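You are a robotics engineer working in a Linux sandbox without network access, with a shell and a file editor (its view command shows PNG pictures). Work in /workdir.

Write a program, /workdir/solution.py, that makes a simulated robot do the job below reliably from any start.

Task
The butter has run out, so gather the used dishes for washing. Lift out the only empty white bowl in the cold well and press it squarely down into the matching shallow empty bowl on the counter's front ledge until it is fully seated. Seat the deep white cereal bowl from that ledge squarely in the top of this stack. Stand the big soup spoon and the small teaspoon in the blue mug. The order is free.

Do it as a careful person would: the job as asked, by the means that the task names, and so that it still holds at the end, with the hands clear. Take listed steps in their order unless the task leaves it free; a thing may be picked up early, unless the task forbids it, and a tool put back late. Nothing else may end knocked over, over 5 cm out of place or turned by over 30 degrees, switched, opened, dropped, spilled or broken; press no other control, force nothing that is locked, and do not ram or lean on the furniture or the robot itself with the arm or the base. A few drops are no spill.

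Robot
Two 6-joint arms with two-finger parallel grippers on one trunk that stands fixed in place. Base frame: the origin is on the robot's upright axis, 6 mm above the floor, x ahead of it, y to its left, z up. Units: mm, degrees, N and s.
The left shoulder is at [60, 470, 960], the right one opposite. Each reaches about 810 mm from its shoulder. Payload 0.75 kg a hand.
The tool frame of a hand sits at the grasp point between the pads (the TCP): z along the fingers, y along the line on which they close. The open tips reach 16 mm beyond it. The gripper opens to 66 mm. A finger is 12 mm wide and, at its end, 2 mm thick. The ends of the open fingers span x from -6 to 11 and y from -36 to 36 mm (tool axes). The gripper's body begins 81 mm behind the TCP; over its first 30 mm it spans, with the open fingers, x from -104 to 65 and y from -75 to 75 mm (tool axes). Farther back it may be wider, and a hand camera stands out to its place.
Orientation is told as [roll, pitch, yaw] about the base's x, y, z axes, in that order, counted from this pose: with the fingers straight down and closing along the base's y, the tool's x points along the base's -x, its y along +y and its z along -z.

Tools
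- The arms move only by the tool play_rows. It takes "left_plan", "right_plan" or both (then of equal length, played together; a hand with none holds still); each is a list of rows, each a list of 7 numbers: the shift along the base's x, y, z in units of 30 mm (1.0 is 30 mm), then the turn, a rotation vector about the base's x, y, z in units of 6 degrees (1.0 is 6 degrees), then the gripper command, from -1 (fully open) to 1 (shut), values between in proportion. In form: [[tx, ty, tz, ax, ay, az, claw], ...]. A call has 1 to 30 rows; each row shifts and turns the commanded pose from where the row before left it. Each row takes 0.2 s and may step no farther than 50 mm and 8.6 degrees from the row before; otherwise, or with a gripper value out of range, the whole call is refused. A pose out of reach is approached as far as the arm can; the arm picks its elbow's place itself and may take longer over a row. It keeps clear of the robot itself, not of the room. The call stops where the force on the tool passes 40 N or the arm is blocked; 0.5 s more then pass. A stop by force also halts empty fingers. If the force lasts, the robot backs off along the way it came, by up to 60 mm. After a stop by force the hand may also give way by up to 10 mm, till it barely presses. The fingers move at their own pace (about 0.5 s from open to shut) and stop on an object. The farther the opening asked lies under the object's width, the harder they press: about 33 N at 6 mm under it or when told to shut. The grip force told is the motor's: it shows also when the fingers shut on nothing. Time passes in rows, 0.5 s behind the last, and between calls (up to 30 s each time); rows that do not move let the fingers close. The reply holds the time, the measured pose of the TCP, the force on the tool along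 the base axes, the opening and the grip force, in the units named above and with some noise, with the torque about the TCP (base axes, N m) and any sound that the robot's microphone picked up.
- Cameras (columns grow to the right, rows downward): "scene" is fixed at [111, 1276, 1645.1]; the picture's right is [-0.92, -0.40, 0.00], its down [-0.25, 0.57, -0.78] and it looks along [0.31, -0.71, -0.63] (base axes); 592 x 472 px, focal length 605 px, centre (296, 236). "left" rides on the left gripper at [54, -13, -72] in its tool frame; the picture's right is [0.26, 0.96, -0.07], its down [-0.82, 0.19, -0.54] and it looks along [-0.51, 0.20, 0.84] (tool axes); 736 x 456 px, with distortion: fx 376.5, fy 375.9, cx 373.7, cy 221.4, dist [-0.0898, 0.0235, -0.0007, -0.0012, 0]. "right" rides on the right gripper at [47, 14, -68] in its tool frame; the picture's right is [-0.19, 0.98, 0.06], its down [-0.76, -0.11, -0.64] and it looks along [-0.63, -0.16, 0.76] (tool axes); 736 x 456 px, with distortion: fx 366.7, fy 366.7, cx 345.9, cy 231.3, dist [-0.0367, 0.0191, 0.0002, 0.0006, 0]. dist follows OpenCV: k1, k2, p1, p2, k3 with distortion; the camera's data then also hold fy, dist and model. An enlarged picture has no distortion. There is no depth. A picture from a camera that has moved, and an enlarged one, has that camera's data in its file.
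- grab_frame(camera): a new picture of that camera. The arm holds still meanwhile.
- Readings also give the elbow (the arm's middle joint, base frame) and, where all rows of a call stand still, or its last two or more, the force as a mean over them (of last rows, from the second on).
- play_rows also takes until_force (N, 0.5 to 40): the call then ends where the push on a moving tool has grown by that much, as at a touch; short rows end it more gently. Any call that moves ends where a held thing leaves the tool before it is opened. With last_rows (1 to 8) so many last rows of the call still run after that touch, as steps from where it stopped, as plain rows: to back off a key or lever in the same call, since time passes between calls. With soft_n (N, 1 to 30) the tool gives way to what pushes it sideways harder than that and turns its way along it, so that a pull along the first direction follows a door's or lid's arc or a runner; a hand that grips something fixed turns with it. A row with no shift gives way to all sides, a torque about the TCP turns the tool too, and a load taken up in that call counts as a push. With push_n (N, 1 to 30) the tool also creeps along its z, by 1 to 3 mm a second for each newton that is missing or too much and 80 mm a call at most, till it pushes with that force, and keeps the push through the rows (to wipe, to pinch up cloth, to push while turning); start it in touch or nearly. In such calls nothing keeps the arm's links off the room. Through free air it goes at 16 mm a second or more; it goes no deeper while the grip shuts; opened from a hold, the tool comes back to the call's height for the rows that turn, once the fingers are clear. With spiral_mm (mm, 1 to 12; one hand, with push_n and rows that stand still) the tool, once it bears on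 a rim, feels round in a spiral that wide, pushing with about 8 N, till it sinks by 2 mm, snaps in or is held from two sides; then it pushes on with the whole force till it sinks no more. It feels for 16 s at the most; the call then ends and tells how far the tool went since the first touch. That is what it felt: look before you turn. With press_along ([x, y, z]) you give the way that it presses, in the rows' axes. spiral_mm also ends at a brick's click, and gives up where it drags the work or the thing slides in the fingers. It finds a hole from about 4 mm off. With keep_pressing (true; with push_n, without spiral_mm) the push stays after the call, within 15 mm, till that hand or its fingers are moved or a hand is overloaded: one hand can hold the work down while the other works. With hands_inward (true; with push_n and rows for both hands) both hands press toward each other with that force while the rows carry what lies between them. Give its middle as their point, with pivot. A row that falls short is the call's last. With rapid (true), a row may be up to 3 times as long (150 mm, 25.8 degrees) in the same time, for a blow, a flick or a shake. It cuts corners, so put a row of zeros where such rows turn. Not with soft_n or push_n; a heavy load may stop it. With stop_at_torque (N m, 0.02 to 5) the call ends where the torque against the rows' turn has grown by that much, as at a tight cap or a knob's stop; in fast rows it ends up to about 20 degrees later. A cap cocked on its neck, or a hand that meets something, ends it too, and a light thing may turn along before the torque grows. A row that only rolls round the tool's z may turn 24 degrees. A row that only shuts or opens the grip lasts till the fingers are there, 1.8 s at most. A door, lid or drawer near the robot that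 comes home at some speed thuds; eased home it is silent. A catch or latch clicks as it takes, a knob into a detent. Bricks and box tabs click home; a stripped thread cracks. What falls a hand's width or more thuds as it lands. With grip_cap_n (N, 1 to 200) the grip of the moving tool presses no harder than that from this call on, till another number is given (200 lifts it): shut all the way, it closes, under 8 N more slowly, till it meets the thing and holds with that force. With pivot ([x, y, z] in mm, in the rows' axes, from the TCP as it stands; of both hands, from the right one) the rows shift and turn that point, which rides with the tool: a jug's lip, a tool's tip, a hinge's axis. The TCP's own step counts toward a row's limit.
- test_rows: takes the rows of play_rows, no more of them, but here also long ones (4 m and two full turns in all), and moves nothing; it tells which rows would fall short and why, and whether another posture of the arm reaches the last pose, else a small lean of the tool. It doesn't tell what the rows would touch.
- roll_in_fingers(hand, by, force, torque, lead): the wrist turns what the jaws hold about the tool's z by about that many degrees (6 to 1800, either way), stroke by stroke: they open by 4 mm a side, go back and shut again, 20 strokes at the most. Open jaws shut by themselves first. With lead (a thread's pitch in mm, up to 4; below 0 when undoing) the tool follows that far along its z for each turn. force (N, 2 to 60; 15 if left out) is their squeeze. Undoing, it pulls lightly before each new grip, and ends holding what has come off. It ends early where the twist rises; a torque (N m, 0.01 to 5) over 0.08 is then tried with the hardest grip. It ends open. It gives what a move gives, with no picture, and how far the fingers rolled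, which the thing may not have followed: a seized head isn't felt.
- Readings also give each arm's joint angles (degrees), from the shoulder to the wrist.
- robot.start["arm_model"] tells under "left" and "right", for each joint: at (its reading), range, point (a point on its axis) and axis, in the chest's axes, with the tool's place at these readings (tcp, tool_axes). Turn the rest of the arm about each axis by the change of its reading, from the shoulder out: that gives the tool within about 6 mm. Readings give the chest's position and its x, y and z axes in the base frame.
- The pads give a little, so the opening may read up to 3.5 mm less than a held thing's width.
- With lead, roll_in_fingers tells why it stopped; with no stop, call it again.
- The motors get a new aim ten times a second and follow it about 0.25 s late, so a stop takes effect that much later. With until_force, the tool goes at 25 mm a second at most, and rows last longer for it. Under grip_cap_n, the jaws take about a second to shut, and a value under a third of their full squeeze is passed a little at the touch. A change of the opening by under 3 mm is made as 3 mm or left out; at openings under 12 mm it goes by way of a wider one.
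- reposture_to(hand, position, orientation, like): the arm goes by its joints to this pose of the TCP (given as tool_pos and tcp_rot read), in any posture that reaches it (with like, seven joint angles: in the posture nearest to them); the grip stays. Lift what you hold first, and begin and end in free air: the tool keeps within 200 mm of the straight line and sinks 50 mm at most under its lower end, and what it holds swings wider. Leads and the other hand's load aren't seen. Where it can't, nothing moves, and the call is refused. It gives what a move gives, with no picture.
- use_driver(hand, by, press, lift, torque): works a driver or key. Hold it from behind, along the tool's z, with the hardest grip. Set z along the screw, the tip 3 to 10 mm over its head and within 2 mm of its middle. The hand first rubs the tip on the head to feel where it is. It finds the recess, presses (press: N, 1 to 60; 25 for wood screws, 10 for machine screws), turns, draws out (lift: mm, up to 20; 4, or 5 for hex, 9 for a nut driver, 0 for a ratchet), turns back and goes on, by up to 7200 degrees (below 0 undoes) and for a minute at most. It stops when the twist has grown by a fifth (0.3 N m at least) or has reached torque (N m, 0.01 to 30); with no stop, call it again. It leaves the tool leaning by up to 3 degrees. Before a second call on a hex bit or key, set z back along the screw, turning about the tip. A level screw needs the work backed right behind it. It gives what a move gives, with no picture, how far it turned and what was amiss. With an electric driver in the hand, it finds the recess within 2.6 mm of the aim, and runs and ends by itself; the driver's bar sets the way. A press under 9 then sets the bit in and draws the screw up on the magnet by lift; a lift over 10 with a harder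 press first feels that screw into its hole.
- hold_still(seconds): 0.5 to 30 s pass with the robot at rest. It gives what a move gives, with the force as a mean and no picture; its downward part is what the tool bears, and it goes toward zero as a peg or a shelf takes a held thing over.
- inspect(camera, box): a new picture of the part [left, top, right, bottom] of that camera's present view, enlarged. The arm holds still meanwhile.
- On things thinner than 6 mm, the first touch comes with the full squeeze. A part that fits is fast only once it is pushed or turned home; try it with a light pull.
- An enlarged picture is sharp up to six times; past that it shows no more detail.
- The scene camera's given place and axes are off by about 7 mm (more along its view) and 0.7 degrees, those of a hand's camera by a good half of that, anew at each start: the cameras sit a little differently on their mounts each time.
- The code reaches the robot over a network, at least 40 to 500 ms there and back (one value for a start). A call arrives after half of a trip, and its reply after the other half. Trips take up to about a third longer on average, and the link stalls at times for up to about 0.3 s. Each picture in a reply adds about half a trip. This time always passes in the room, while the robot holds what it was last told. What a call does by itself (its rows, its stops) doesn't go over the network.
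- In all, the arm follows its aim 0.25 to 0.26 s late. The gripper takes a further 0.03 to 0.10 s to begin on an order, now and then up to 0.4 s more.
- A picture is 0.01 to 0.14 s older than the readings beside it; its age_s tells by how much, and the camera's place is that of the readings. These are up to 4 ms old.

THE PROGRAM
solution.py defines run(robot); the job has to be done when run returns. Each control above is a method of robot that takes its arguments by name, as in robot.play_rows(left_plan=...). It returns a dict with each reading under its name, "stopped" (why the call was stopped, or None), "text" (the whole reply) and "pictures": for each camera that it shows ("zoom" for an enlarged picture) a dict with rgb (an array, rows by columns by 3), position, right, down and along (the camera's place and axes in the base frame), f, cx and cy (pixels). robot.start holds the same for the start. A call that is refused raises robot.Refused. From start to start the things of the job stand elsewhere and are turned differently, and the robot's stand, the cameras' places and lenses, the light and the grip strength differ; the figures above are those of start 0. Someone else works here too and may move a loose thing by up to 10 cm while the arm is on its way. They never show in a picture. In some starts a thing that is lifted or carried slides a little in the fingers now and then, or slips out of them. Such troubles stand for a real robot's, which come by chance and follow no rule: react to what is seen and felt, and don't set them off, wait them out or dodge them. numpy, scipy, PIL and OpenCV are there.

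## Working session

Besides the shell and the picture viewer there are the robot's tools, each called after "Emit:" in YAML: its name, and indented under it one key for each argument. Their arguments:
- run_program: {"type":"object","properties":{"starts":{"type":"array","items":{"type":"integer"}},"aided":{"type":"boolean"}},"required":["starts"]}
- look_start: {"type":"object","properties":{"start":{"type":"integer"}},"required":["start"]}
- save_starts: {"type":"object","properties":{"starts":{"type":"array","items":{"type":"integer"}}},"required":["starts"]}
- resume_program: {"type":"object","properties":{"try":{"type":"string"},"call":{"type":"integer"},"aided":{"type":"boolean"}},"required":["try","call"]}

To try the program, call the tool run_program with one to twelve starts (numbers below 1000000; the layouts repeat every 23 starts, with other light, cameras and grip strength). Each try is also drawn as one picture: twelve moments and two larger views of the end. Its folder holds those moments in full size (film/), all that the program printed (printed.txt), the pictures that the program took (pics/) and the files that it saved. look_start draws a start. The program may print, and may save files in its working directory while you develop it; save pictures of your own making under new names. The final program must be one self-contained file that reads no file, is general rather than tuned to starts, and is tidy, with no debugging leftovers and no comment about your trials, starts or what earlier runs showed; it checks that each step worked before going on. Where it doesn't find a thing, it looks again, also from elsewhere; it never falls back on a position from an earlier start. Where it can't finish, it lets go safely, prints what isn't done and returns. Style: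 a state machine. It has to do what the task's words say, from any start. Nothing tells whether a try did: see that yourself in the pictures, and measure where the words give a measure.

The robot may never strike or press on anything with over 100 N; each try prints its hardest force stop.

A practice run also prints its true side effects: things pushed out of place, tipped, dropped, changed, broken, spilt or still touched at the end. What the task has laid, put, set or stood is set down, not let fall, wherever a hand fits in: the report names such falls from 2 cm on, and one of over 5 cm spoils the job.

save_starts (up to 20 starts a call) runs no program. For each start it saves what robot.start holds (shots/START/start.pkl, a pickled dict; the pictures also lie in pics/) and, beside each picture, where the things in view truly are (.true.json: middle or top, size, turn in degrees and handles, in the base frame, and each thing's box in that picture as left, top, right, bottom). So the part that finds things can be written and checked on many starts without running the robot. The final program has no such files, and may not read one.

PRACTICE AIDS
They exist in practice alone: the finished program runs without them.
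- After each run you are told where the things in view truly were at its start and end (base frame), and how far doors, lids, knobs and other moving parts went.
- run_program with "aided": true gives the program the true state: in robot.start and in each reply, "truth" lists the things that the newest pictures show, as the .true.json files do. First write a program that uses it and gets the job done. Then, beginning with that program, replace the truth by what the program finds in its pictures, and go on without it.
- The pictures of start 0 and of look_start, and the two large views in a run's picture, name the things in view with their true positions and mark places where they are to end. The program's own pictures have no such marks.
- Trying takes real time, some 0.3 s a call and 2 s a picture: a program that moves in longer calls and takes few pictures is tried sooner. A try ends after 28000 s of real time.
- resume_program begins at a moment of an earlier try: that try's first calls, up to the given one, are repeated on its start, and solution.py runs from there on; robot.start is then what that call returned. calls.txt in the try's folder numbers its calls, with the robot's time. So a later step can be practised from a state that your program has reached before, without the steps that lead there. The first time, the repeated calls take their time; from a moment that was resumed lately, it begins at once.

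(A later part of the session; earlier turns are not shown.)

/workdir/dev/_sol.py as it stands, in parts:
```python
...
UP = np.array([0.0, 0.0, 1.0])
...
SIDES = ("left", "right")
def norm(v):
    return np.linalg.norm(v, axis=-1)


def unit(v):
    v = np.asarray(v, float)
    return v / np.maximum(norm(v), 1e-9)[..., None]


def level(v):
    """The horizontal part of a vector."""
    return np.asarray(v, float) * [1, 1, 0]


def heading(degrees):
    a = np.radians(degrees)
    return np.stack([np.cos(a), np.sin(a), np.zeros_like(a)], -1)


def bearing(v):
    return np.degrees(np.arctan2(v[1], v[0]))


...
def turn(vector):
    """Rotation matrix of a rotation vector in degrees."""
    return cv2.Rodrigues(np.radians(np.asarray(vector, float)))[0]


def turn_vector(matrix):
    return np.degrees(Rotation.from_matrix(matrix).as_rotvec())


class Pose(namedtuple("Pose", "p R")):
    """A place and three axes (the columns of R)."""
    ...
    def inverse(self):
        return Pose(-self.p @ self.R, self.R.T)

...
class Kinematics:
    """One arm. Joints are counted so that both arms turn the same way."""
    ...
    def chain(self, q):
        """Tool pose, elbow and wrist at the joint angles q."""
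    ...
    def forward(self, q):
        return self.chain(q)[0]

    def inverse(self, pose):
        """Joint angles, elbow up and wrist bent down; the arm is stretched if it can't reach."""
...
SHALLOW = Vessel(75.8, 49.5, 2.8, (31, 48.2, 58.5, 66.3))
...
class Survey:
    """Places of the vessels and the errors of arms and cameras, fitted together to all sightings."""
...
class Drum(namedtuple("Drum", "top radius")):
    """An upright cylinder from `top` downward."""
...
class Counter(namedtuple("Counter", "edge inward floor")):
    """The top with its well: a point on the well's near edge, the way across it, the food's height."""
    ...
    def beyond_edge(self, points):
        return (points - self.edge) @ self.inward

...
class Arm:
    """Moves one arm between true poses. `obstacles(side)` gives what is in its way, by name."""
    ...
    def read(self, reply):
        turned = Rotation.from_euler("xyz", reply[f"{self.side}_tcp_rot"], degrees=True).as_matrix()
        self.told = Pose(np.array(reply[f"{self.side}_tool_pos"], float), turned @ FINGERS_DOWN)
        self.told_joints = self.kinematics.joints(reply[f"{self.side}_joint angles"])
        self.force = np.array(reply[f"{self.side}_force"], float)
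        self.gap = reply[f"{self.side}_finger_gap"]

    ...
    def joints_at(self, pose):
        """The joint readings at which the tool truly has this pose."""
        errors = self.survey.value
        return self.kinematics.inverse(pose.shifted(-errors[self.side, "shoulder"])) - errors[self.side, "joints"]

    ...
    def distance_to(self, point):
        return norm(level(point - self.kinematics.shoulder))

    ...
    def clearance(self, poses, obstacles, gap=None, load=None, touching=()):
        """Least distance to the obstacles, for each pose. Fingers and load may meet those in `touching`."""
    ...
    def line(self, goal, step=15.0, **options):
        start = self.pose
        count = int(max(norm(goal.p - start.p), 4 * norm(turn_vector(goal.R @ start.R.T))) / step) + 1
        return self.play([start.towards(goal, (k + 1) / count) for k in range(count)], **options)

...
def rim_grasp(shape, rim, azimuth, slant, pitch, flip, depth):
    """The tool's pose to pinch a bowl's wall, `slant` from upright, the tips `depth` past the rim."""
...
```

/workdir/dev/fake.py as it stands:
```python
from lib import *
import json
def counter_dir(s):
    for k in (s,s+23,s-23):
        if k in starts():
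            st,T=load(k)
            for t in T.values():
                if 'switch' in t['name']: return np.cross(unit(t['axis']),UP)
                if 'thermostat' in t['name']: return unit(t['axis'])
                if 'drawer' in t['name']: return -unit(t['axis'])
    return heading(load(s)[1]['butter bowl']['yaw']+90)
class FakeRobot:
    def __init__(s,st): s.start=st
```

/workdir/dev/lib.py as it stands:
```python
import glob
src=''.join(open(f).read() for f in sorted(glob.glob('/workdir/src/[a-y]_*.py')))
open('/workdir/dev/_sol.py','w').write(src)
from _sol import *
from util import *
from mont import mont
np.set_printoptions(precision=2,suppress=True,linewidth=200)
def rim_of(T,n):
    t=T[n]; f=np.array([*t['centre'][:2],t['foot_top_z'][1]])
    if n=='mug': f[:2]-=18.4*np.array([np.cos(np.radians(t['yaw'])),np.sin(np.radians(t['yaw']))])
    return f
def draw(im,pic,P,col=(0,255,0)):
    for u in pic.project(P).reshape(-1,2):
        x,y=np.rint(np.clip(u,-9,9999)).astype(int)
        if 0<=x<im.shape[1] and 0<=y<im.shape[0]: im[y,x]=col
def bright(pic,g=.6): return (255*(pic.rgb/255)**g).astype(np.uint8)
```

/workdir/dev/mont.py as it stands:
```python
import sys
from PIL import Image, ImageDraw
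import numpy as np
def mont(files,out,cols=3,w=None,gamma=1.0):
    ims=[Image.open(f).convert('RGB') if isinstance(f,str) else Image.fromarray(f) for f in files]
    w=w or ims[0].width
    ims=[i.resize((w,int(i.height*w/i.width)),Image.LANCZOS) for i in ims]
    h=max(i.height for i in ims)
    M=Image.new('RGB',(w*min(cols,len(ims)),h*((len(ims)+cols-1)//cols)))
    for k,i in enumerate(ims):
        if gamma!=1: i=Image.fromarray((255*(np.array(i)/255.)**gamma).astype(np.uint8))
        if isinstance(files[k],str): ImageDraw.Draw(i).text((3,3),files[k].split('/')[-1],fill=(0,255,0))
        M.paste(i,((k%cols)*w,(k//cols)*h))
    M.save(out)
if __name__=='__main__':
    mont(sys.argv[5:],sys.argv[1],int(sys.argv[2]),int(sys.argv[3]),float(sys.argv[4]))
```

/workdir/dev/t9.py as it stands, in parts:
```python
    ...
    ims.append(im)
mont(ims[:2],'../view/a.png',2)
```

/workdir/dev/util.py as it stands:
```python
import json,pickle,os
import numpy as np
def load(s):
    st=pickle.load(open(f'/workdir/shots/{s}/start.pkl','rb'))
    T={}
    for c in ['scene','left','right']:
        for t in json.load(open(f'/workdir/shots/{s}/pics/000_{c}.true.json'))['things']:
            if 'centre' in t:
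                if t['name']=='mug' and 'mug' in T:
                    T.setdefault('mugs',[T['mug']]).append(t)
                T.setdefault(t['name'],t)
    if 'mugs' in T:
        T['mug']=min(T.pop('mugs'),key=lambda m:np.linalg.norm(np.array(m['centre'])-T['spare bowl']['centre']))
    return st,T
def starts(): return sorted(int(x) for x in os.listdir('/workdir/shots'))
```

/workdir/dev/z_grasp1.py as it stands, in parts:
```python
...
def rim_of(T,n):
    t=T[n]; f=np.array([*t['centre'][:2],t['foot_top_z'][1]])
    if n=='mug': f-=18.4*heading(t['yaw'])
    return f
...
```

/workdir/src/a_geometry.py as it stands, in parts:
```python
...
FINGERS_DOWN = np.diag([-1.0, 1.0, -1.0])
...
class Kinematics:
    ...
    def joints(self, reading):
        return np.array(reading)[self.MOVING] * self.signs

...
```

Emit:
run_program:
  starts: [5,13]
  aided: true

```text
start 5: the program ran to its end; ended at 189 s after 118 calls; force stops 0; side effects: none; picture: runs/007_start5/film.png
truly, at the start (base frame, mm): butter bowl middle [709.0, 299.0, 784.0], turned -91.0 degrees; spare bowl top [496.0, 231.0, 899.0], turned -85.0 degrees; cereal bowl middle [478.0, 411.0, 927.0], turned 97.0 degrees; butter bowl top [709.0, 299.0, 765.0], turned -91.0 degrees; soup spoon middle [447.0, -198.0, 902.0], turned -95.0 degrees; mug top [567.0, 3.0, 900.0], turned 57.0 degrees; teaspoon middle [409.0, -19.0, 900.0], turned 128.0 degrees; fridge thermostat middle [344.0, -68.0, 783.0], turned to -25.0 degrees (shut -75.0, open 75.0); fridge switch middle [344.0, 18.0, 785.0], turned to 10.0 degrees (shut -10.0, open 10.0); mug middle [577.0, 18.0, 940.0], turned 57.0 degrees; spare bowl middle [496.0, 231.0, 918.0], turned -85.0 degrees; cold well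 thermostat middle [300.0, 450.0, 783.0], turned to -25.0 degrees (shut -75.0, open 75.0)
truly, at the end (base frame, mm): butter bowl middle [709.0, 299.0, 784.0], turned -91.0 degrees; spare bowl top [496.0, 231.0, 899.0], turned -85.0 degrees; cereal bowl middle [478.0, 411.0, 927.0], turned 97.0 degrees; butter bowl top [709.0, 299.0, 765.0], turned -91.0 degrees; soup spoon middle [447.0, -198.0, 902.0], turned -95.0 degrees; teaspoon middle [409.0, -19.0, 900.0], turned 128.0 degrees; cold well thermostat middle [300.0, 450.0, 783.0], turned to -25.0 degrees (shut -75.0, open 75.0); cooling switch middle [301.0, 536.0, 785.0], turned to 10.0 degrees (shut -10.0, open 10.0); spare bowl middle [496.0, 231.0, 918.0], turned -85.0 degrees; canopy light switch middle [294.0, 610.0, 785.0], turned to 10.0 degrees (shut -10.0, open 10.0); kitchen scale tare button middle [659.0, -438.0, 912.0], slid to -0.0 (shut 0.0, open 2.0)
truly, parts that move: fridge thermostat turns from -75 (shut) to 75 (open) degrees: -25 at the start, -25 to -25 on the way, -25 at the end; fridge switch turns from -10 (shut) to 10 (open) degrees: 10 at the start, 10 to 10 on the way, 10 at the end; cold well thermostat turns from -75 (shut) to 75 (open) degrees: -25 at the start, -25 to -25 on the way, -25 at the end; cooling switch turns from -10 (shut) to 10 (open) degrees: 10 at the start, 10 to 10 on the way, 10 at the end; canopy light switch turns from -10 (shut) to 10 (open) degrees: 10 at the start, 10 to 10 on the way, 10 at the end; kitchen scale tare button slides from 0 (shut) to 2 (open) mm: -0 at the start, -0 to -0 on the way, -0 at the end

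start 13: the program ran to its end; ended at 210 s after 118 calls; force stops 0; side effects: none; picture: runs/007_start13/film.png
truly, at the start (base frame, mm): butter bowl middle [656.0, 171.0, 784.0], turned -85.0 degrees; spare bowl top [442.0, 135.0, 899.0], turned -86.0 degrees; cereal bowl middle [439.0, 309.0, 927.0], turned 28.0 degrees; butter bowl top [656.0, 171.0, 765.0], turned -85.0 degrees; soup spoon middle [348.0, -107.0, 902.0], turned 179.0 degrees; teaspoon middle [527.0, -257.0, 900.0], turned 94.0 degrees; side plate middle [394.0, 840.0, 934.0], turned -94.0 degrees; side plate middle [394.0, 840.0, 928.0], turned -99.0 degrees; side plate middle [394.0, 840.0, 922.0], turned -87.0 degrees; side plate middle [394.0, 840.0, 915.0], turned -87.0 degrees; side plate middle [394.0, 840.0, 909.0], turned -93.0 degrees; side plate middle [394.0, 840.0, 903.0], turned -107.0 degrees; mug middle [502.0, -82.0, 941.0], turned 180.0 degrees; fridge switch middle [274.0, -82.0, 786.0], turned to 10.0 degrees (shut -10.0, open 10.0); fridge thermostat middle [268.0, -167.0, 783.0], turned to -25.0 degrees (shut -75.0, open 75.0); spare bowl middle [442.0, 135.0, 918.0], turned -86.0 degrees
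truly, at the end (base frame, mm): butter bowl middle [656.0, 171.0, 784.0], turned -85.0 degrees; spare bowl top [442.0, 135.0, 899.0], turned -86.0 degrees; cereal bowl middle [439.0, 309.0, 927.0], turned 28.0 degrees; butter bowl top [656.0, 171.0, 765.0], turned -85.0 degrees; soup spoon middle [348.0, -107.0, 902.0], turned 179.0 degrees; teaspoon middle [527.0, -257.0, 900.0], turned 94.0 degrees; kitchen scale tare button middle [527.0, -507.0, 912.0], slid to -0.0 (shut 0.0, open 2.0); kitchen scale middle [629.0, -507.0, 902.0], turned -122.0 degrees; spare bowl middle [442.0, 135.0, 918.0], turned -86.0 degrees; side plate middle [394.0, 840.0, 934.0], turned -94.0 degrees
truly, parts that move: fridge switch turns from -10 (shut) to 10 (open) degrees: 10 at the start, 10 to 10 on the way, 10 at the end; fridge thermostat turns from -75 (shut) to 75 (open) degrees: -25 at the start, -25 to -25 on the way, -25 at the end; kitchen scale tare button slides from 0 (shut) to 2 (open) mm: -0 at the start, -0 to -0 on the way, -0 at the end
```

```bash
cd /workdir/dev; cat > t13.py <<'EOF'
from lib import *
out=pickle.load(open('../runs/007_start5/fr.pkl','rb')); prev=None
np.set_printoptions(precision=1)
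for o in out[:60]:
    if o[0]=='text': print(o[1]); continue
    if prev is not None: print(o[1]-prev,o[2]-o[1],np.round(o[4]),o[6] or '')
    prev=o[1]
EOF
OMP_NUM_THREADS=1 python t13.py | tr -s ' ' | sed -n '1,8p;29,60p'
```

```text
[-20. 19. -21. 0. -8. 0.] [ 0.9 -0.6 0.4 -0.9 0.7 0.5] [-14. 5. -10.] 
[0. 0. 0. 0. 0. 0.] [ 0.9 -0.5 0.4 -0.9 0.7 0.5] [-13. 5. -9.] 
[ 0.5 -1.2 -2.3 -1.9 1.3 1.7] [ 1. 0.7 0.2 -0.9 0.5 0.7] [ -5. 0. -11.] 
[-0.1 2.3 2.5 3.7 0. -3.6] [ 1. -0.4 -0.5 -1.1 0.5 0.9] [2. 1. 6.] 
[ 1. -3.5 0.9 -3. 0.2 2.2] [ 0.4 1.7 -0.9 -0.4 0.4 -0.1] [15. -6. 10.] 
[-2.2 1.9 -3.5 -0.2 -0.8 0.4] [ 0.6 -0.2 0.3 -0.7 0.5 0.2] [-13. 6. -12.] 
[ 1.3 -0.2 4.8 3.4 0.1 0. ] [ 0.5 -0. -0.6 -1.2 0.3 0.6] [ 3. -2. 6.] 
[ 0.3 0. -4.3 -1. -0.6 -1.4] [ 0.4 -0. 0.6 -0.7 0.4 0.7] [-10. 2. -10.] 
[ -1.8 22.7 -27.3 -40.4 -11.4 -58.6] [ 0.4 -1. 3. -0.6 -1.3 1. ] [-22. 12. -5.] 
[0. 0. 0. 0. 0. 0.] [ 0.4 -1. 3. -0.7 -1.3 1. ] [-16. 10. -3.] 
[-0.4 2. -2.3 1.3 -0.3 1.3] [ 0.4 -2.2 5.3 -1. -2.3 1. ] [-20. 12. -3.] 
[-1.6 -2.7 0.2 -0.7 -0.6 -0.5] [ 0.3 0.5 4.9 -0.3 -2.3 0.9] [-0. 0. -7.] 
[ 3.7 -1.2 3.9 -2.4 0.4 -1.1] [-0.1 1.7 1.7 -0.1 -1. 0.6] [ 30. -16. 3.] 
[-1.8 4.2 -0.4 1. -0.4 1.7] [ 0.2 -2.2 4.2 -0.8 -2. 0.6] [-1. 2. 5.] 
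[ 1.6 -2.3 -2.2 2.7 0.2 -2.7] [-0.1 0.1 3.6 -0.6 -1.6 0.6] [-13. 7. -7.] 
[-0. 1.5 1.6 -0.1 2.4 2.3] [-0. -1.3 2.9 -0.4 -1.5 0.5] [-17. 8. -2.] 
[-0.1 -2.8 -2.6 -1.2 -0.8 -2.3] [ 0.1 1.7 2.5 -0.4 -1.1 0.7] [-3. 0. -8.] 
[-1.9 3.3 2.1 -0.4 -2.1 1.4] [ 0.3 -1.1 2.3 -0.4 -1.1 0.6] [ 4. -2. 6.] 
[ 0.5 -4.1 2.1 -0. -0.8 1. ] [-0.1 1.4 2.9 -0.4 -1.4 0.4] [ 32. -18. 5.] 
[ 1.8 2.5 -3.3 -1.5 2.7 -2.3] [-0. -1.2 3.7 -0.4 -1.8 1.1] [-26. 13. -8.] 
[-1.6 0.1 3.2 -0.5 -0.7 2.2] [ 0.2 -1.2 2.8 -0.3 -1.4 0.2] [ 8. -4. 6.] 
[-1.6 -1.1 -4.5 2.6 -1.6 -1.4] [ 0.3 -0.1 4.2 -0.8 -1.8 0.6] [-10. 7. -8.] 
[ 1.3 7.6 -4.8 29.1 -8.4 30.4] [ 0.4 -0.3 1.5 -1.7 -0.2 1. ] [-25. 14. -5.] 
[0. 0. 0. 0. 0. 0.] [ 0.4 -0.2 1.3 -1.6 -0.2 1. ] [-24. 14. -4.] 
[ 1.5 -0.1 2.1 1.1 1.7 -1.5] [ 0.3 0. 1.6 -1.2 -0.8 0.9] [10. -6. 4.] 
[-3.2 -2. -0.2 -0.5 -1.7 0.1] [ 0.4 1.8 2.6 -0.8 -0.7 0.5] [11. -6. -5.] 
[ 2.4 1.2 -0.8 -0.7 0. 2.5] [ 0.2 0.3 3.2 -1.1 -1. 0.4] [-1. 0. -2.] 
[-2.3 1.3 -2.6 1.4 -0.1 0.8] [ 0.4 -1.1 4. -1.1 -1.9 0.5] [-18. 11. -4.] 
[ 0.4 1.9 3. -1.3 1.3 -1.5] [ 0.3 -1.3 3.7 -0.9 -2. 0.9] [ 8. -4. 5.] 
[ 1.9 -0.2 -3.7 1.4 -1.7 -1.1] [ 0.3 -0.8 2.8 -1.4 -1. 1. ] [-22. 12. -4.] 
[ 1.4 -0.7 2.1 -1.6 2. -1. ] [ 0.2 -0. 3. -0.8 -1.7 0.9] [ 16. -10. 2.] 
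[-1.1 0. 1.6 -0.4 -0.3 0.6] [ 0.6 -0. 1.5 -1.3 -0.4 0.9] [-3. 2. 1.] 
[-1.4 -1.9 -1.3 -0.8 -1.6 -0.9] [ 0.4 1.5 3.4 -0.7 -1.1 0.9] [ 22. -12. -2.] 
[ 1.5 2.2 -2. 2.4 1.7 3.9] [ 0.1 -0.5 1.7 -1.3 -0.4 0.5] [-22. 12. -4.] 
[ 0.4 -2.1 4.2 1.1 -1.3 -0.9] [ 0.1 1.3 3.1 -1.1 -1.3 0.7] [ 32. -19. 2.] 
[ 0.3 0.3 -0.6 -1.1 -0.8 0.1] [ 0.1 1. 2.5 -1. -0.5 0.8] [-8. 4. -5.] 
left hand would fall short: row 1 (row 1: the arm is stretched; short by 25.0 mm and 0.0 degrees; no clear posture reaches the last pose from here; it does with the tool turned by [-14.0, -26.0, -6.0] degrees about the base axes)
[ 28.3 -75.9 68.2 -10.8 48.8 -1.1] [ 0.4 1.3 -1.2 -0.7 0.4 0.5] [12. -1. 8.] 
[0. 0. 0. 0. 0. 0.] [-1.2 1.5 -2.5 1.2 1.9 -1. ] [13. 0. 12.] 
```

```bash
cd /workdir/dev; cat > t13.py <<'EOF'
from lib import *
from scipy.optimize import least_squares
import matplotlib; matplotlib.use('Agg'); import matplotlib.pyplot as plt
fig,ax=plt.subplots(4,6,figsize=(17,10)); row=0
def jac(K,q):
    p=K.forward(q); J=[]
    for j in range(6):
        o=K.forward(q+1e-3*np.eye(6)[j]); J.append([*((o.p-p.p)/1000/np.radians(1e-3)),*(turn_vector(o.R@p.R.T)/1e-3)])
    return np.array(J)
for s,h in [(5,'left'),(13,'right')]:
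    st,_=load(s); K=Kinematics(st,h)
    out=[o for o in pickle.load(open(f'../runs/007_start{s}/fr.pkl','rb')) if o[0]==h]
    C=[K.forward(o[1]) for o in out]; Q=np.array([K.inverse(Pose(*o[3])) for o in out]); Qr=np.array([o[2] for o in out]); print('ik-read',(Q-Qr).mean(0),(Q-Qr).std(0))
    tau=np.array([jac(K,o[2])@[*o[4],*o[5]] for o in out])
    def qc(x): return np.array([K.inverse(Pose(c.p+x[:3],turn(x[3:6])@c.R)) for c in C])
    f=lambda x:(Qr-qc(x)-tau*x[6:12]).ravel()
    x=least_squares(f,np.zeros(12),loss='soft_l1',f_scale=.2).x; print(x,f(x).reshape(-1,6).std(0))
    E=Qr-qc(x); D=np.diff(qc(x),axis=0,prepend=qc(x)[:1])
    for j in range(6):
        ax[row,j].scatter(tau[:,j],E[:,j],c=np.arange(len(E)),s=14); ax[row,j].set_title(f'err vs tau {j}')
        ax[row+1,j].scatter(np.clip(D[:,j],-6,6),tau[:,j],c=np.arange(len(E)),s=14); ax[row+1,j].set_title(f'tau vs step {j}')
    row+=2
plt.tight_layout(); plt.savefig('../view/a.png',dpi=90)
EOF
OMP_NUM_THREADS=1 python t13.py
```

```text
Traceback (most recent call last):
  File "/workdir/dev/t13.py", line 3, in <module>
    import matplotlib; matplotlib.use('Agg'); import matplotlib.pyplot as plt
    ^^^^^^^^^^^^^^^^^
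ModuleNotFoundError: No module named 'matplotlib'
```

View /workdir/view/a.png

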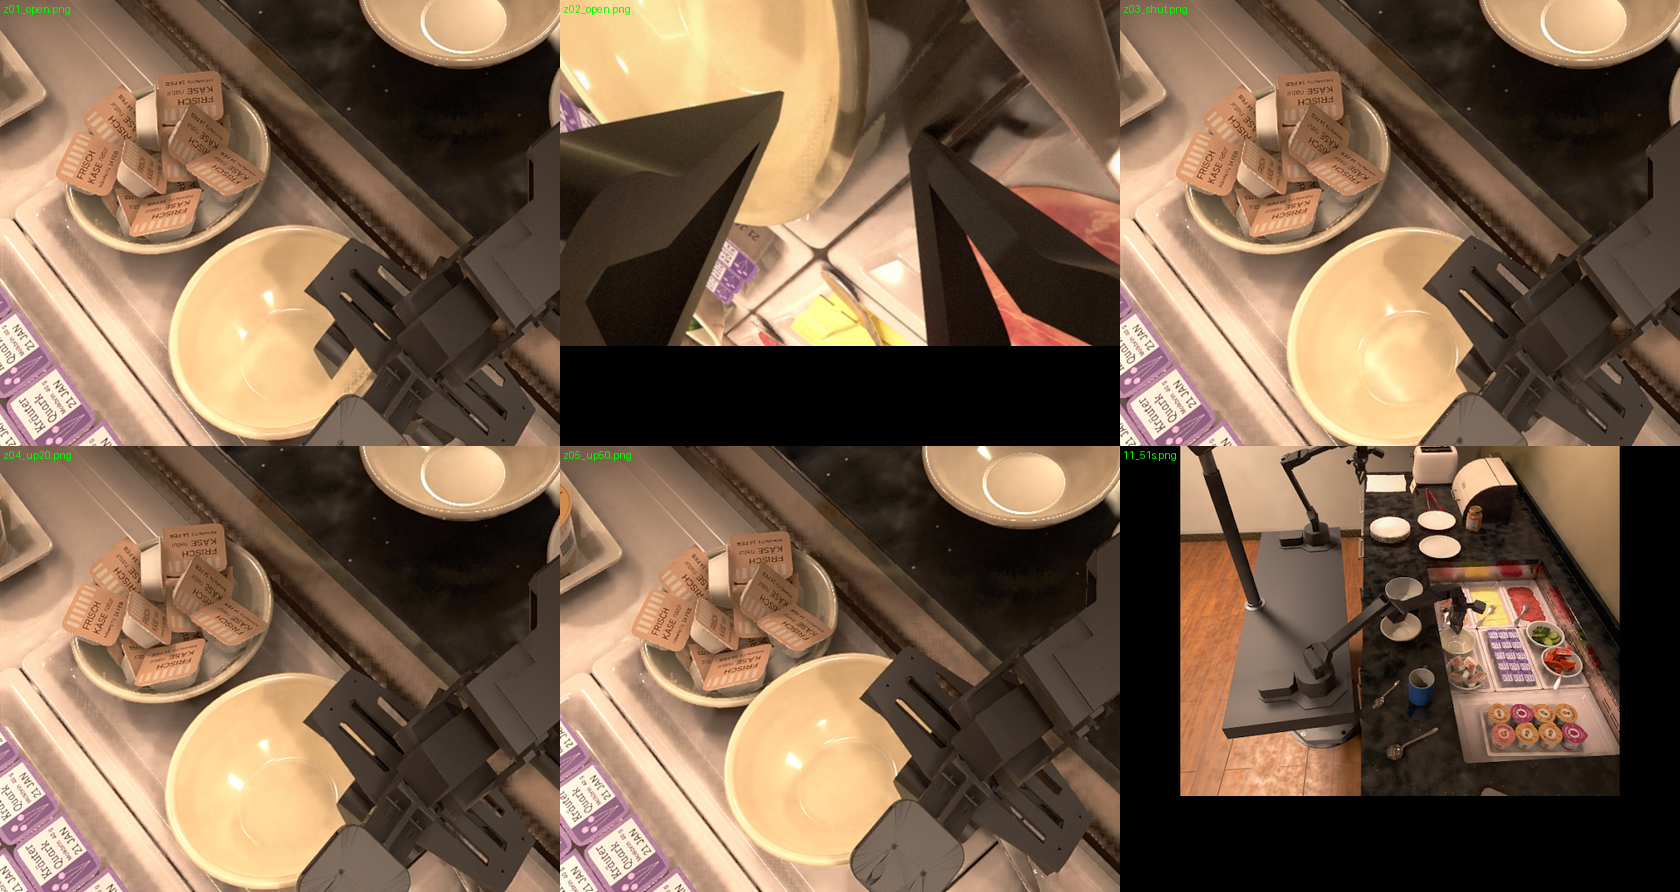

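```bash
cd /workdir/dev; cat >> lib.py <<'EOF'
def scatter(x,y,title='',w=270,h=200):
    im=np.full((h,w,3),255,np.uint8); x=np.array(x); y=np.array(y)
    X=lambda v:int(10+(w-20)*(v-x.min())/(np.ptp(x)+1e-9)); Y=lambda v:int(h-10-(h-34)*(v-y.min())/(np.ptp(y)+1e-9))
    cv2.line(im,(X(0),0),(X(0),h),(200,200,200)); cv2.line(im,(0,Y(0)),(w,Y(0)),(200,200,200)); cv2.rectangle(im,(0,0),(w-1,h-1),(0,0,0))
    col=cv2.applyColorMap(np.linspace(0,255,len(x)).astype(np.uint8)[None],cv2.COLORMAP_JET)[0][:,::-1]
    for a,b,c in zip(x,y,col): cv2.circle(im,(X(a),Y(b)),2,tuple(int(v*.8) for v in c),-1)
    cv2.putText(im,f'{title} x{x.min():.2f}..{x.max():.2f} y{y.min():.2f}..{y.max():.2f}',(3,12),0,.38,(0,0,0)); return im
EOF
python - <<'EOF'
s=open('t13.py').read()
s=s.replace("import matplotlib; matplotlib.use('Agg'); import matplotlib.pyplot as plt\nfig,ax=plt.subplots(4,6,figsize=(17,10)); row=0","ims=[]")
s=s[:s.index("    for j in range(6):\n        ax")]+'''    ims+=[scatter(tau[:,j],E[:,j],f'e/tau{j}') for j in range(6)]+[scatter(np.clip(D[:,j],-6,6),tau[:,j],f'tau/step{j}') for j in range(6)]
mont(ims,'../view/a.png',6)
'''
open('t13.py','w').write(s)
EOF
OMP_NUM_THREADS=1 python t13.py
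```

```text
ik-read [ 0.   -0.08  0.16 -0.   -0.14 -0.05] [0.04 0.08 0.17 0.06 0.11 0.06]
[-1.09  3.09 -0.45 -0.69  0.79  0.24  0.07  0.28  0.07  0.61  0.04  1.31] [0.24 1.08 0.88 0.38 0.6  0.4 ]
ik-read [ 0.   -0.1   0.2  -0.01 -0.15  0.05] [0.03 0.14 0.28 0.05 0.15 0.06]
[-0.15 -2.55  1.43  0.95  0.97 -0.19  0.05  0.14  0.12  0.93  0.03  1.66] [0.23 1.4  1.85 0.48 1.04 0.59]
```

View /workdir/view/a.png

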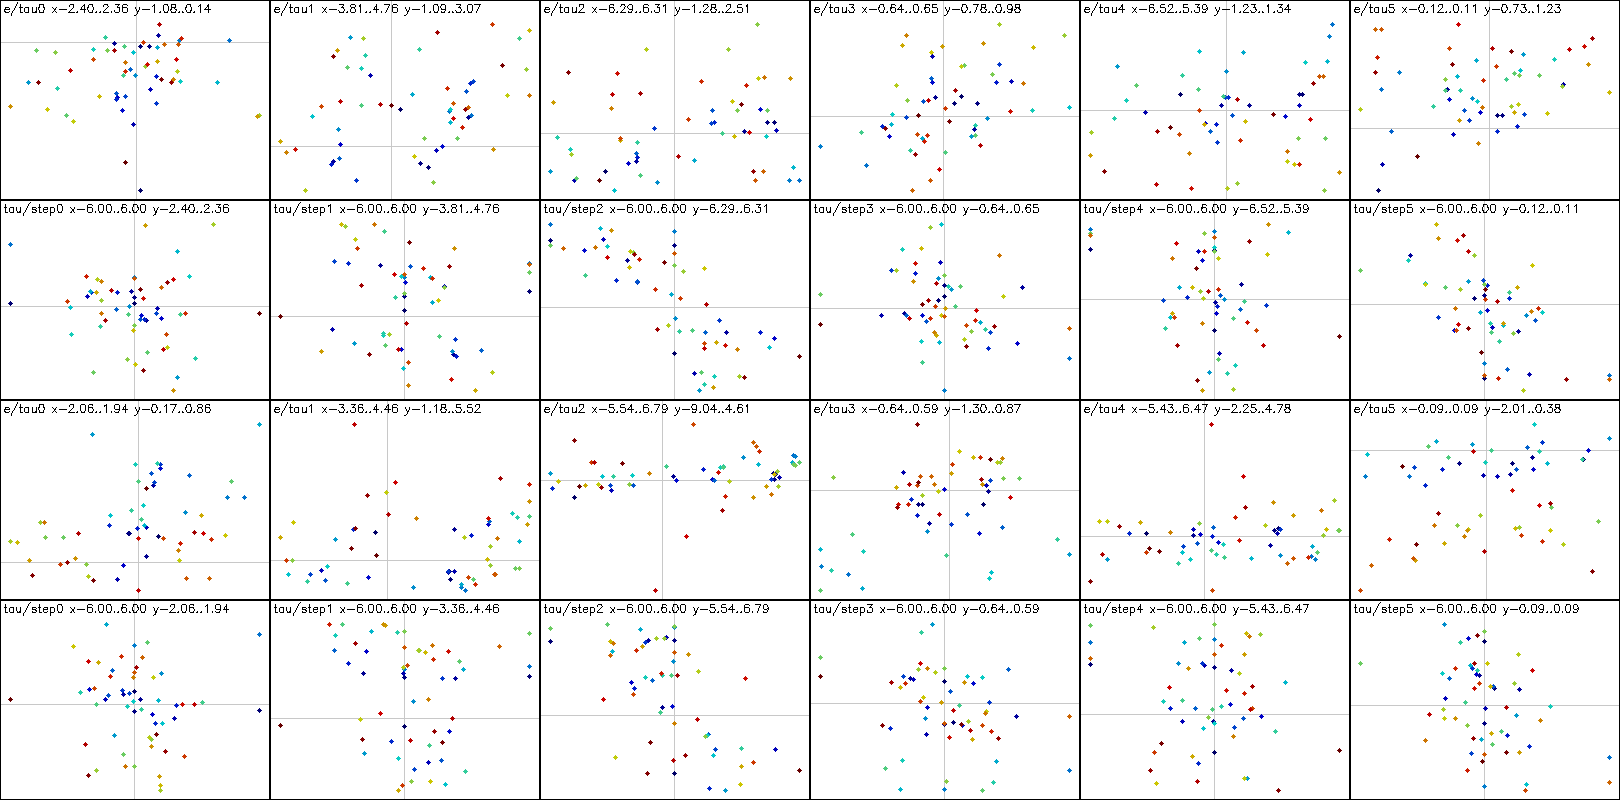

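```bash
cd /workdir/dev; cat > t14.py <<'EOF'
from lib import *
from scipy.optimize import least_squares
ims=[]
for s,h in [(5,'left'),(13,'right'),(5,'right')]:
    st,_=load(s); K=Kinematics(st,h)
    out=[o for o in pickle.load(open(f'../runs/007_start{s}/fr.pkl','rb')) if o[0]==h]
    C=[K.forward(o[1]) for o in out]; M=[Pose(*o[3]) for o in out]; Q=np.array([K.inverse(m) for m in M])
    def wr(p): return p.p-p.R[:,2]*K.hand
    def err(m,c,q): R=turn([0,0,q[0]]); return np.array([*((wr(m)-wr(c))@R),*(turn_vector(m.R@c.R.T)@R)])
    def f(x):
        r=[]
        for k in range(1,len(C)):
            qc=K.inverse(Pose(C[k].p+x[:3],turn(x[3:6])@C[k].R)); p,e,w=K.chain(qc); L1=norm(level(w-K.shoulder))/600
            sag=np.array([0,x[6]*L1+x[7],x[8],0,0,0]); band=np.abs(x[9:15])+[0,x[15]*L1,0,0,0,0]
            r.append(err(M[k],K.forward(np.clip(Q[k-1],qc+sag-band,qc+sag+band)),qc)*[1,1,1,3,3,3])
        return np.ravel(r)
    x=least_squares(f,[0]*6+[.5,0,.3]+[.2,1,.5,.2,.2,.2,.1],loss='soft_l1').x; R=f(x).reshape(-1,6); print(x,R.std(0))
    E=np.array([err(m,c,q) for m,c,q in zip(M,C,Q)])
    if len(ims)<24: ims+=[scatter(range(len(E)),E[:,j],f'raw{j}') for j in range(6)]+[scatter(range(len(R)),R[:,j],f'res{j}') for j in range(6)]
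mont(ims,'../view/a.png',6)
EOF
OMP_NUM_THREADS=1 python t14.py
```

```text
[-1.95  1.86  1.25 -0.65  0.53  0.09  2.97 -0.96 -0.05  0.14  0.38  0.44  0.25  0.1   0.28  1.11] [0.9  1.24 2.59 0.79 1.09 0.84]
[ 2.19 -0.43 13.41  1.44 -1.    0.08  1.98 -0.94  2.23  0.13  0.91  0.49  0.26  0.33  0.28  0.08] [1.39 1.43 4.77 0.78 1.86 1.03]
[ 1.06 -1.98 13.04  1.37 -0.36 -0.03  3.06 -1.5   1.51 -0.11  0.67  0.41  0.28  0.3   0.45  0.62] [1.5  1.33 4.58 0.94 1.54 1.26]
```

View /workdir/view/a.png

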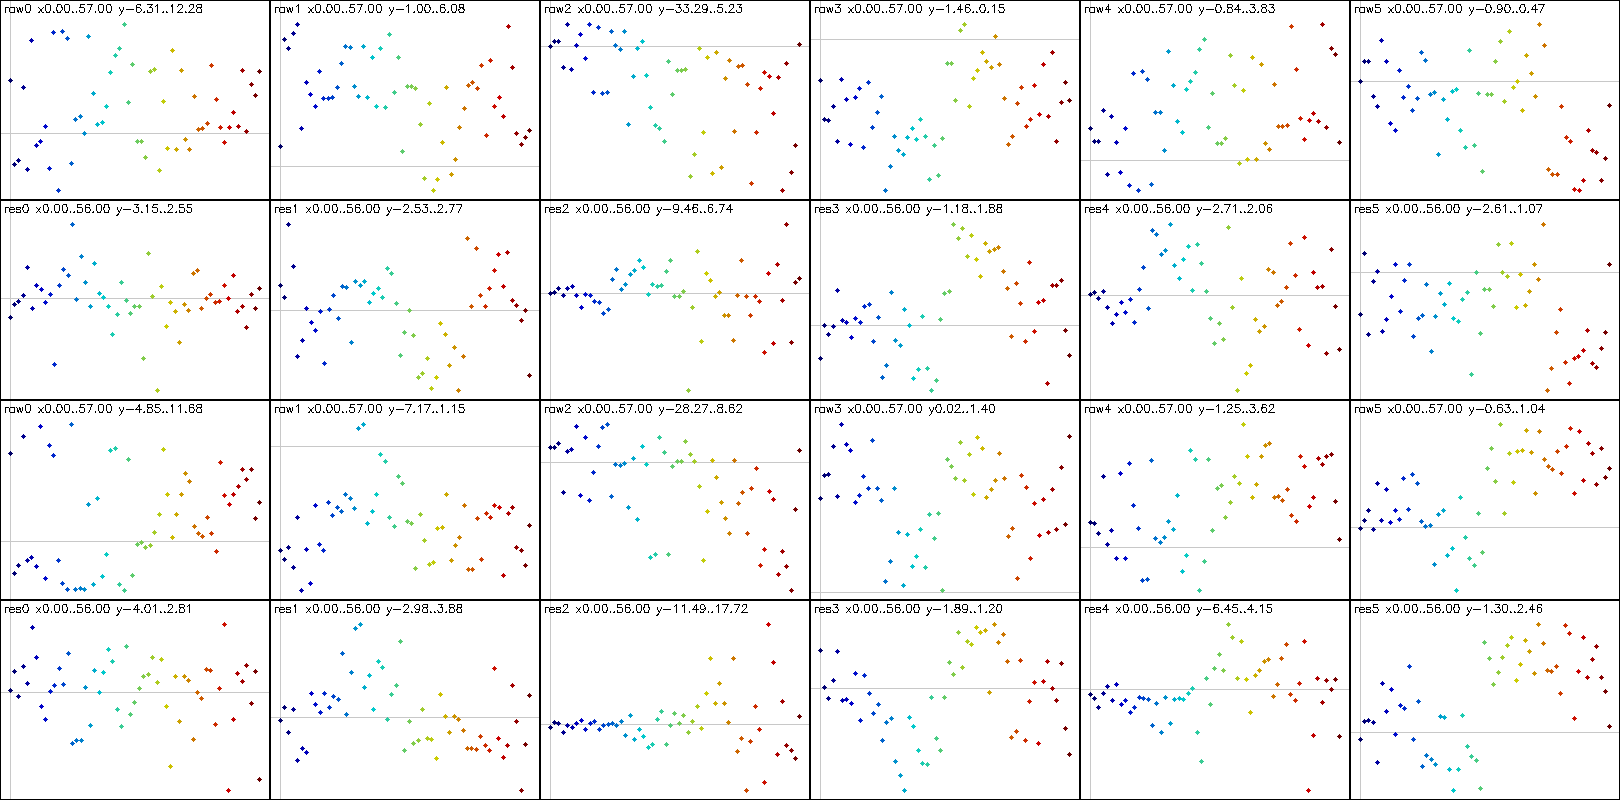

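```bash
cd /workdir && cat src/a_geometry.py > solution.py && cat >> solution.py <<'EOF'
import pickle
def run(robot):
    out=[]; rng=np.random.default_rng(0); h='left'
    K=Kinematics(robot.start,h)
    def pose(r): return Pose(np.array(r[h+'_tool_pos']),Rotation.from_euler('xyz',r[h+'_tcp_rot'],degrees=True).as_matrix()@FINGERS_DOWN)
    def rec(tag,q,r): out.append((tag,q.copy(),K.joints(r[h+'_joint angles']),tuple(pose(r)),r[h+'_force'],r[h+'_moment'],r['stopped'],r['time'],r['text']))
    def go(q):
        p=K.forward(q); like=np.zeros(7); like[K.MOVING]=q*K.signs
        try: rec(h,q,robot.reposture_to(hand=h,position=p.p.tolist(),orientation=Rotation.from_matrix(p.R@FINGERS_DOWN).as_euler('xyz',degrees=True).tolist(),like=like.tolist()))
        except robot.Refused as e: out.append(('text',str(e)))
    home=np.array([0,-19,91,0,108,0.]); go(home)
    for b in np.array([[-20,0,70,0,100,0],[-30,28,55,20,80,30],[-30,50,28,-20,70,-30],[-30,57,21,10,60,0]],float):
        go(b)
        for k in range(12): go(b+rng.uniform(-1,1,6)*[2,2.5,2.5,2,2,2])
    for size,n in ((0,10),(0.01,10),(0.2,1),(1,1),(3,1),(10,1)):
        q=np.array([-30,28,55,0,80,0.]); go(q)
        for k in range(10):
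            a=K.forward(q); q[0]+=np.degrees(size*n/500); b=K.forward(q)
            rec(size,q,robot.play_rows(left_plan=[np.array([*((b.p-a.p)/30/n),*(turn_vector(b.R@a.R.T)/6/n),-1]).tolist()]*n))
    go(home)
    pickle.dump(out,open('fr.pkl','wb'))
EOF
```

```text
(no output)
```

Emit:
run_program:
  starts: [5]
  aided: true

```text
start 5: the program ran to its end; ended at 163 s after 120 calls; force stops 0; side effects: none; picture: runs/008_start5/film.png
truly, at the start (base frame, mm): butter bowl middle [709.0, 299.0, 784.0], turned -91.0 degrees; spare bowl top [496.0, 231.0, 899.0], turned -85.0 degrees; cereal bowl middle [478.0, 411.0, 927.0], turned 97.0 degrees; butter bowl top [709.0, 299.0, 765.0], turned -91.0 degrees; soup spoon middle [447.0, -198.0, 902.0], turned -95.0 degrees; mug top [567.0, 3.0, 900.0], turned 57.0 degrees; teaspoon middle [409.0, -19.0, 900.0], turned 128.0 degrees; fridge thermostat middle [344.0, -68.0, 783.0], turned to -25.0 degrees (shut -75.0, open 75.0); fridge switch middle [344.0, 18.0, 785.0], turned to 10.0 degrees (shut -10.0, open 10.0); mug middle [577.0, 18.0, 940.0], turned 57.0 degrees; spare bowl middle [496.0, 231.0, 918.0], turned -85.0 degrees; cold well thermostat middle [300.0, 450.0, 783.0], turned to -25.0 degrees (shut -75.0, open 75.0)
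truly, at the end (base frame, mm): butter bowl middle [709.0, 299.0, 784.0], turned -91.0 degrees; spare bowl top [496.0, 231.0, 899.0], turned -85.0 degrees; cereal bowl middle [478.0, 411.0, 927.0], turned 97.0 degrees; butter bowl top [709.0, 299.0, 765.0], turned -91.0 degrees; soup spoon middle [447.0, -198.0, 902.0], turned -95.0 degrees; mug top [568.0, 3.0, 900.0], turned 59.0 degrees; teaspoon middle [409.0, -19.0, 900.0], turned 128.0 degrees; fridge thermostat middle [344.0, -68.0, 783.0], turned to -25.0 degrees (shut -75.0, open 75.0); fridge switch middle [344.0, 18.0, 785.0], turned to 10.0 degrees (shut -10.0, open 10.0); mug middle [577.0, 18.0, 940.0], turned 59.0 degrees; cold well thermostat middle [300.0, 450.0, 783.0], turned to -25.0 degrees (shut -75.0, open 75.0); cooling switch middle [301.0, 536.0, 785.0], turned to 10.0 degrees (shut -10.0, open 10.0); spare bowl middle [496.0, 231.0, 918.0], turned -85.0 degrees; canopy light switch middle [294.0, 610.0, 785.0], turned to 10.0 degrees (shut -10.0, open 10.0)
truly, parts that move: fridge thermostat turns from -75 (shut) to 75 (open) degrees: -25 at the start, -25 to -25 on the way, -25 at the end; fridge switch turns from -10 (shut) to 10 (open) degrees: 10 at the start, 10 to 10 on the way, 10 at the end; cold well thermostat turns from -75 (shut) to 75 (open) degrees: -25 at the start, -25 to -25 on the way, -25 at the end; cooling switch turns from -10 (shut) to 10 (open) degrees: 10 at the start, 10 to 10 on the way, 10 at the end; canopy light switch turns from -10 (shut) to 10 (open) degrees: 10 at the start, 10 to 10 on the way, 10 at the end
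```

```bash
cd /workdir/dev; sed -e "s/007_start/008_start/; s/\[(5,'left'),(13,'right'),(5,'right')\]/[(5,'left')]/" t14.py > t15.py; cat >> t15.py <<'EOF'
np.set_printoptions(precision=1)
for k in list(range(14,22))+list(range(40,50)): print(out[k][1]-out[k-1][1],Q[k]-out[k][1],round(out[k][7]-out[k-1][7],1),out[k][6] or '')
out=pickle.load(open(f'../runs/008_start5/fr.pkl','rb')); print([o[1] for o in out if o[0]=='text'][:3])
for size in (0,.01,.2,1,3,10):
    E=np.array([K.inverse(Pose(*o[3]))-o[1] for o in out if o[0]==size]); print(size,np.radians(E[:,0])*500,E[:,2])
EOF
OMP_NUM_THREADS=1 python t15.py | tr -s ' '
```

```text
[-0.41 0.03 -0.02 0.03 0.07 -0.08 2.21 -0.29 0.35 0.15 0.55 0.35 0.22 0.21 0.22 0.85] [0.67 0.51 2.59 0.41 0.9 0.42]
[ -8.8 25.8 -14.3 21.6 -20.5 28.3] [ 0.2 -0. 1.4 -0.5 0. -0.3] 1.5 
[-0.2 2.3 -0. -0.3 0.5 2. ] [ 0.2 0.3 0.6 -0.2 -0.2 -0.1] 1.0 
[ 2. -2.5 1.3 0.3 -0.4 -0.8] [-0.2 2.7 0. -0.4 0.1 0.2] 1.0 
[-2.1 1.4 -0.2 1.7 -1.7 -0.2] [ 0.1 1.4 0.1 -0.4 0.5 0.1] 1.1 
[ 2.1 1.2 -3.5 -0.3 3.5 0.9] [-0.2 0.5 0.5 -0.1 0.1 -0.2] 1.1 
[-3.1 0. 4.4 -0.2 -2. -2.9] [ 0.1 0.5 -0.2 0. 0.4 0.1] 1.1 
[ 2.6 -0.2 -3.1 -1.1 -0.1 2.8] [-0.2 0.8 0.2 0.1 0.5 -0.2] 1.1 
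[-3. -1. 1.7 -2. 1.1 -3.7] [ 0.2 1.7 -0.1 0. -0.1 0.2] 1.0 
[ 1.3 7.6 -4.8 29.1 -8.4 30.4] [-0.1 0.5 0.7 -0.6 0.5 0. ] 1.6 
[ 1.5 -0.1 2.1 1.1 1.7 -1.5] [-0.1 0.9 1.4 -0.2 -0.7 -0. ] 1.0 
[-3.2 -2. -0.2 -0.5 -1.7 0.1] [ 0.2 2.9 -0.4 -0.1 1.1 0.3] 1.1 
[ 2.4 1.2 -0.8 -0.7 0. 2.5] [-0.1 1.8 0.1 -0.1 0.5 -0.1] 1.0 
[-2.3 1.3 -2.6 1.4 -0.1 0.8] [ 0.1 1.2 -0.7 -0.3 0.9 0. ] 1.1 
[ 0.4 1.9 3. -1.3 1.3 -1.5] [-0.1 0.6 -0.1 -0. 0.1 0.2] 1.0 
[ 1.9 -0.2 -3.7 1.4 -1.7 -1.1] [-0.1 1.5 1. -0.1 0.4 0. ] 1.1 
[ 1.4 -0.7 2.1 -1.6 2. -1. ] [-0.1 2.2 0.6 -0. -0.3 0.4] 1.0 
[-1.1 0. 1.6 -0.4 -0.3 0.6] [ 0.2 2.3 0.2 -0.1 -0.1 0.1] 1.0 
[-1.4 -1.9 -1.3 -0.8 -1.6 -0.9] [ 0.1 2.8 1.2 0.2 -0.4 0.1] 1.1 
[]
0 [1.4 1.4 1.4 1.4 1.4 1.4 1.4 1.4 1.3 1.3] [ 0.2 0.2 -0. -0. -0. -0. -0. -0. 0. 0. ]
0.01 [1.2 1.1 1. 0.9 0.8 0.7 0.6 0.5 0.4 0.3] [0. 0. 0. 0. 0. 0. 0. 0. 0. 0.]
0.2 [ 1.1 0.9 0.7 0.5 0.6 0.4 0.2 -0. -0.2 -0.4] [0. 0. 0.2 0.3 0.4 0.4 0.4 0.4 0.4 0.4]
1 [ 0.5 -0.5 -1.1 -1.4 -2. -2. -2.1 -1.7 -1.1 -1.6] [0.6 0.6 0.6 0.6 0.7 0.7 0.5 0.5 0.6 0.6]
3 [-2. -2.4 -2.3 -1.6 -2.2 -1. -1.7 -2.2 -2.4 -2.3] [0.5 0.4 0.3 0.3 0.5 0.5 0.5 0.5 0.5 0.7]
10 [-1.4 -1.1 0. -0.6 -0. -0.8 0.3 -1.5 -2.7 -1.7] [0.7 0.7 0.6 0.6 0.6 0.8 0.8 0.7 0.7 0.6]
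```

```bash
cd /workdir/dev; cat >> fake.py <<'EOF'
def layout(s):
    T={}
    for k in (s+23,s):
        if k in starts(): st,t=load(k); dz=t['butter bowl']['centre'][2]; T.update(t)
    u=counter_dir(s); v=np.cross(UP,u); zc=T['mug']['foot_top_z'][0]; b=rim_of(T,'butter bowl')
    sw=np.array(T['fridge switch']['centre']) if 'fridge switch' in T else b-378*u-250*v
    edge=level(b)-u*((b-sw)@u-284.6)+UP*zc; cc=edge+95*u-v*((b-sw)@v-85); cc[2]=b[2]
    return st,T,Counter(edge,u,b[2]-10),cc
EOF
cat > t16.py <<'EOF'
from fake import *
from scipy.optimize import minimize
import sys
def grasp(b,az,slant,pitch,yaw,flip):
    g=rim_grasp(SHALLOW,b,az,slant,pitch,flip,16); R=turn(unit(heading(az)*.42+UP*.9)*yaw)@g.R
    return Pose(g.p+R[:,2]*2,R)
for s in range(int(sys.argv[1]),23,2):
    st,T,C,cc=layout(s); K={k:Kinematics(st,k) for k in SIDES}; S=Survey(K); b=rim_of(T,'butter bowl'); u=C.inward
    O={'counter':C,'cc':Drum(cc+UP*35,76),'mug':Drum(rim_of(T,'mug'),45),**{n:Drum(rim_of(T,n),75) for n in ['spare bowl','cereal bowl']}}
    a=Arm(FakeRobot(st),'left' if b[1]>0 else 'right',S,None); out=f"{s} {a.distance_to(b):.0f} wall {C.beyond_edge(b):.0f}{'' if 'fridge switch' in T else '?'}"
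    for tag,lo,ymax,drop,push in [('s15',15,0,0,0),('s0y',0,25,0,0),('nocer',0,25,1,0),('neg',-20,25,0,0),('push',0,25,0,1),('push nocer',0,25,1,1)]:
        OO={k:o for k,o in O.items() if not(drop and k=='cereal bowl')}; bb=b+push*(u*(118-C.beyond_edge(b))-C.along*5)
        def f(x):
            g=grasp(bb,bearing(u)+x[0],*x[1:],1); span=norm(g.p-g.R[:,2]*a.kinematics.hand-a.kinematics.shoulder)
            return -a.clearance([g],OO,gap=30,touching=['counter'])[0]+5*max(span-603,0)+20*max(a.joints_at(g)[1]-69,0)
        r=min((minimize(f,x0,method='SLSQP',bounds=[(40,130),(lo,30),(-60,10),(-ymax,ymax+.01)],options=dict(maxiter=60,eps=.05)) for x0 in ([80,lo+3,-30,0],[100,lo+3,-40,-ymax/2],[70,lo+3,-30,ymax/2])),key=lambda r:r.fun)
        out+=f' | {tag} {-r.fun:.0f} {np.round(r.x).astype(int)}'
        if -r.fun>18: break
    print(out)
EOF
(OMP_NUM_THREADS=1 python t16.py 0 > /tmp/a & OMP_NUM_THREADS=1 python t16.py 1 > /tmp/b; wait; cat /tmp/a /tmp/b | sort -n | tr -s ' ')
```

```text
0 590 wall 96 | s15 30 [ 75 15 -13 0]
1 569 wall 82 | s15 21 [ 76 15 -21 0]
2 615 wall 88 | s15 -1 [ 85 15 -28 0] | s0y 26 [ 66 0 -33 13]
3 565 wall 93? | s15 45 [71 15 -8 0]
4 673 wall 96 | s15 8 [ 89 15 -22 0] | s0y 16 [ 80 0 -44 25] | nocer 32 [ 62 2 -37 13]
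5 671 wall 102 | s15 21 [ 87 15 -18 0]
6 577 wall 93? | s15 25 [ 79 15 -17 0]
7 584 wall 89 | s15 7 [ 82 15 -20 0] | s0y 38 [ 60 0 -25 11]
8 661 wall 85 | s15 5 [ 83 15 -21 0] | s0y 13 [ 74 0 -36 25] | nocer 26 [ 64 4 -32 -7]
9 688 wall 95 | s15 -31 [111 15 -30 0] | s0y 6 [ 81 0 -45 25] | nocer 6 [ 75 2 -46 14] | neg 4 [ 78 -19 -30 -3] | push 6 [104 0 -39 13] | push nocer 9 [ 99 15 -39 15]
10 570 wall 87 | s15 24 [ 80 15 -16 0]
11 575 wall 93? | s15 35 [78 15 -5 0]
12 576 wall 93? | s15 39 [69 15 -8 0]
13 667 wall 100 | s15 25 [ 77 15 -18 0]
14 579 wall 93? | s15 37 [79 15 -6 0]
15 620 wall 96 | s15 31 [79 15 -9 0]
16 587 wall 94 | s15 30 [ 78 15 -16 0]
17 607 wall 93? | s15 22 [ 78 15 -16 0]
18 607 wall 93? | s15 -5 [ 91 15 -30 0] | s0y 26 [ 69 0 -33 16]
19 653 wall 83 | s15 -20 [ 90 15 -35 0] | s0y -0 [ 75 0 -38 15] | nocer -0 [ 75 0 -38 15] | neg 12 [ 67 -20 -27 4] | push 16 [103 1 -37 18] | push nocer 16 [103 1 -37 18]
20 561 wall 93? | s15 31 [ 76 15 -14 0]
21 583 wall 104 | s15 38 [ 72 15 -21 0]
22 675 wall 89 | s15 8 [ 85 15 -21 0] | s0y 12 [ 79 1 -30 14] | nocer 34 [ 61 0 -30 -3]
```

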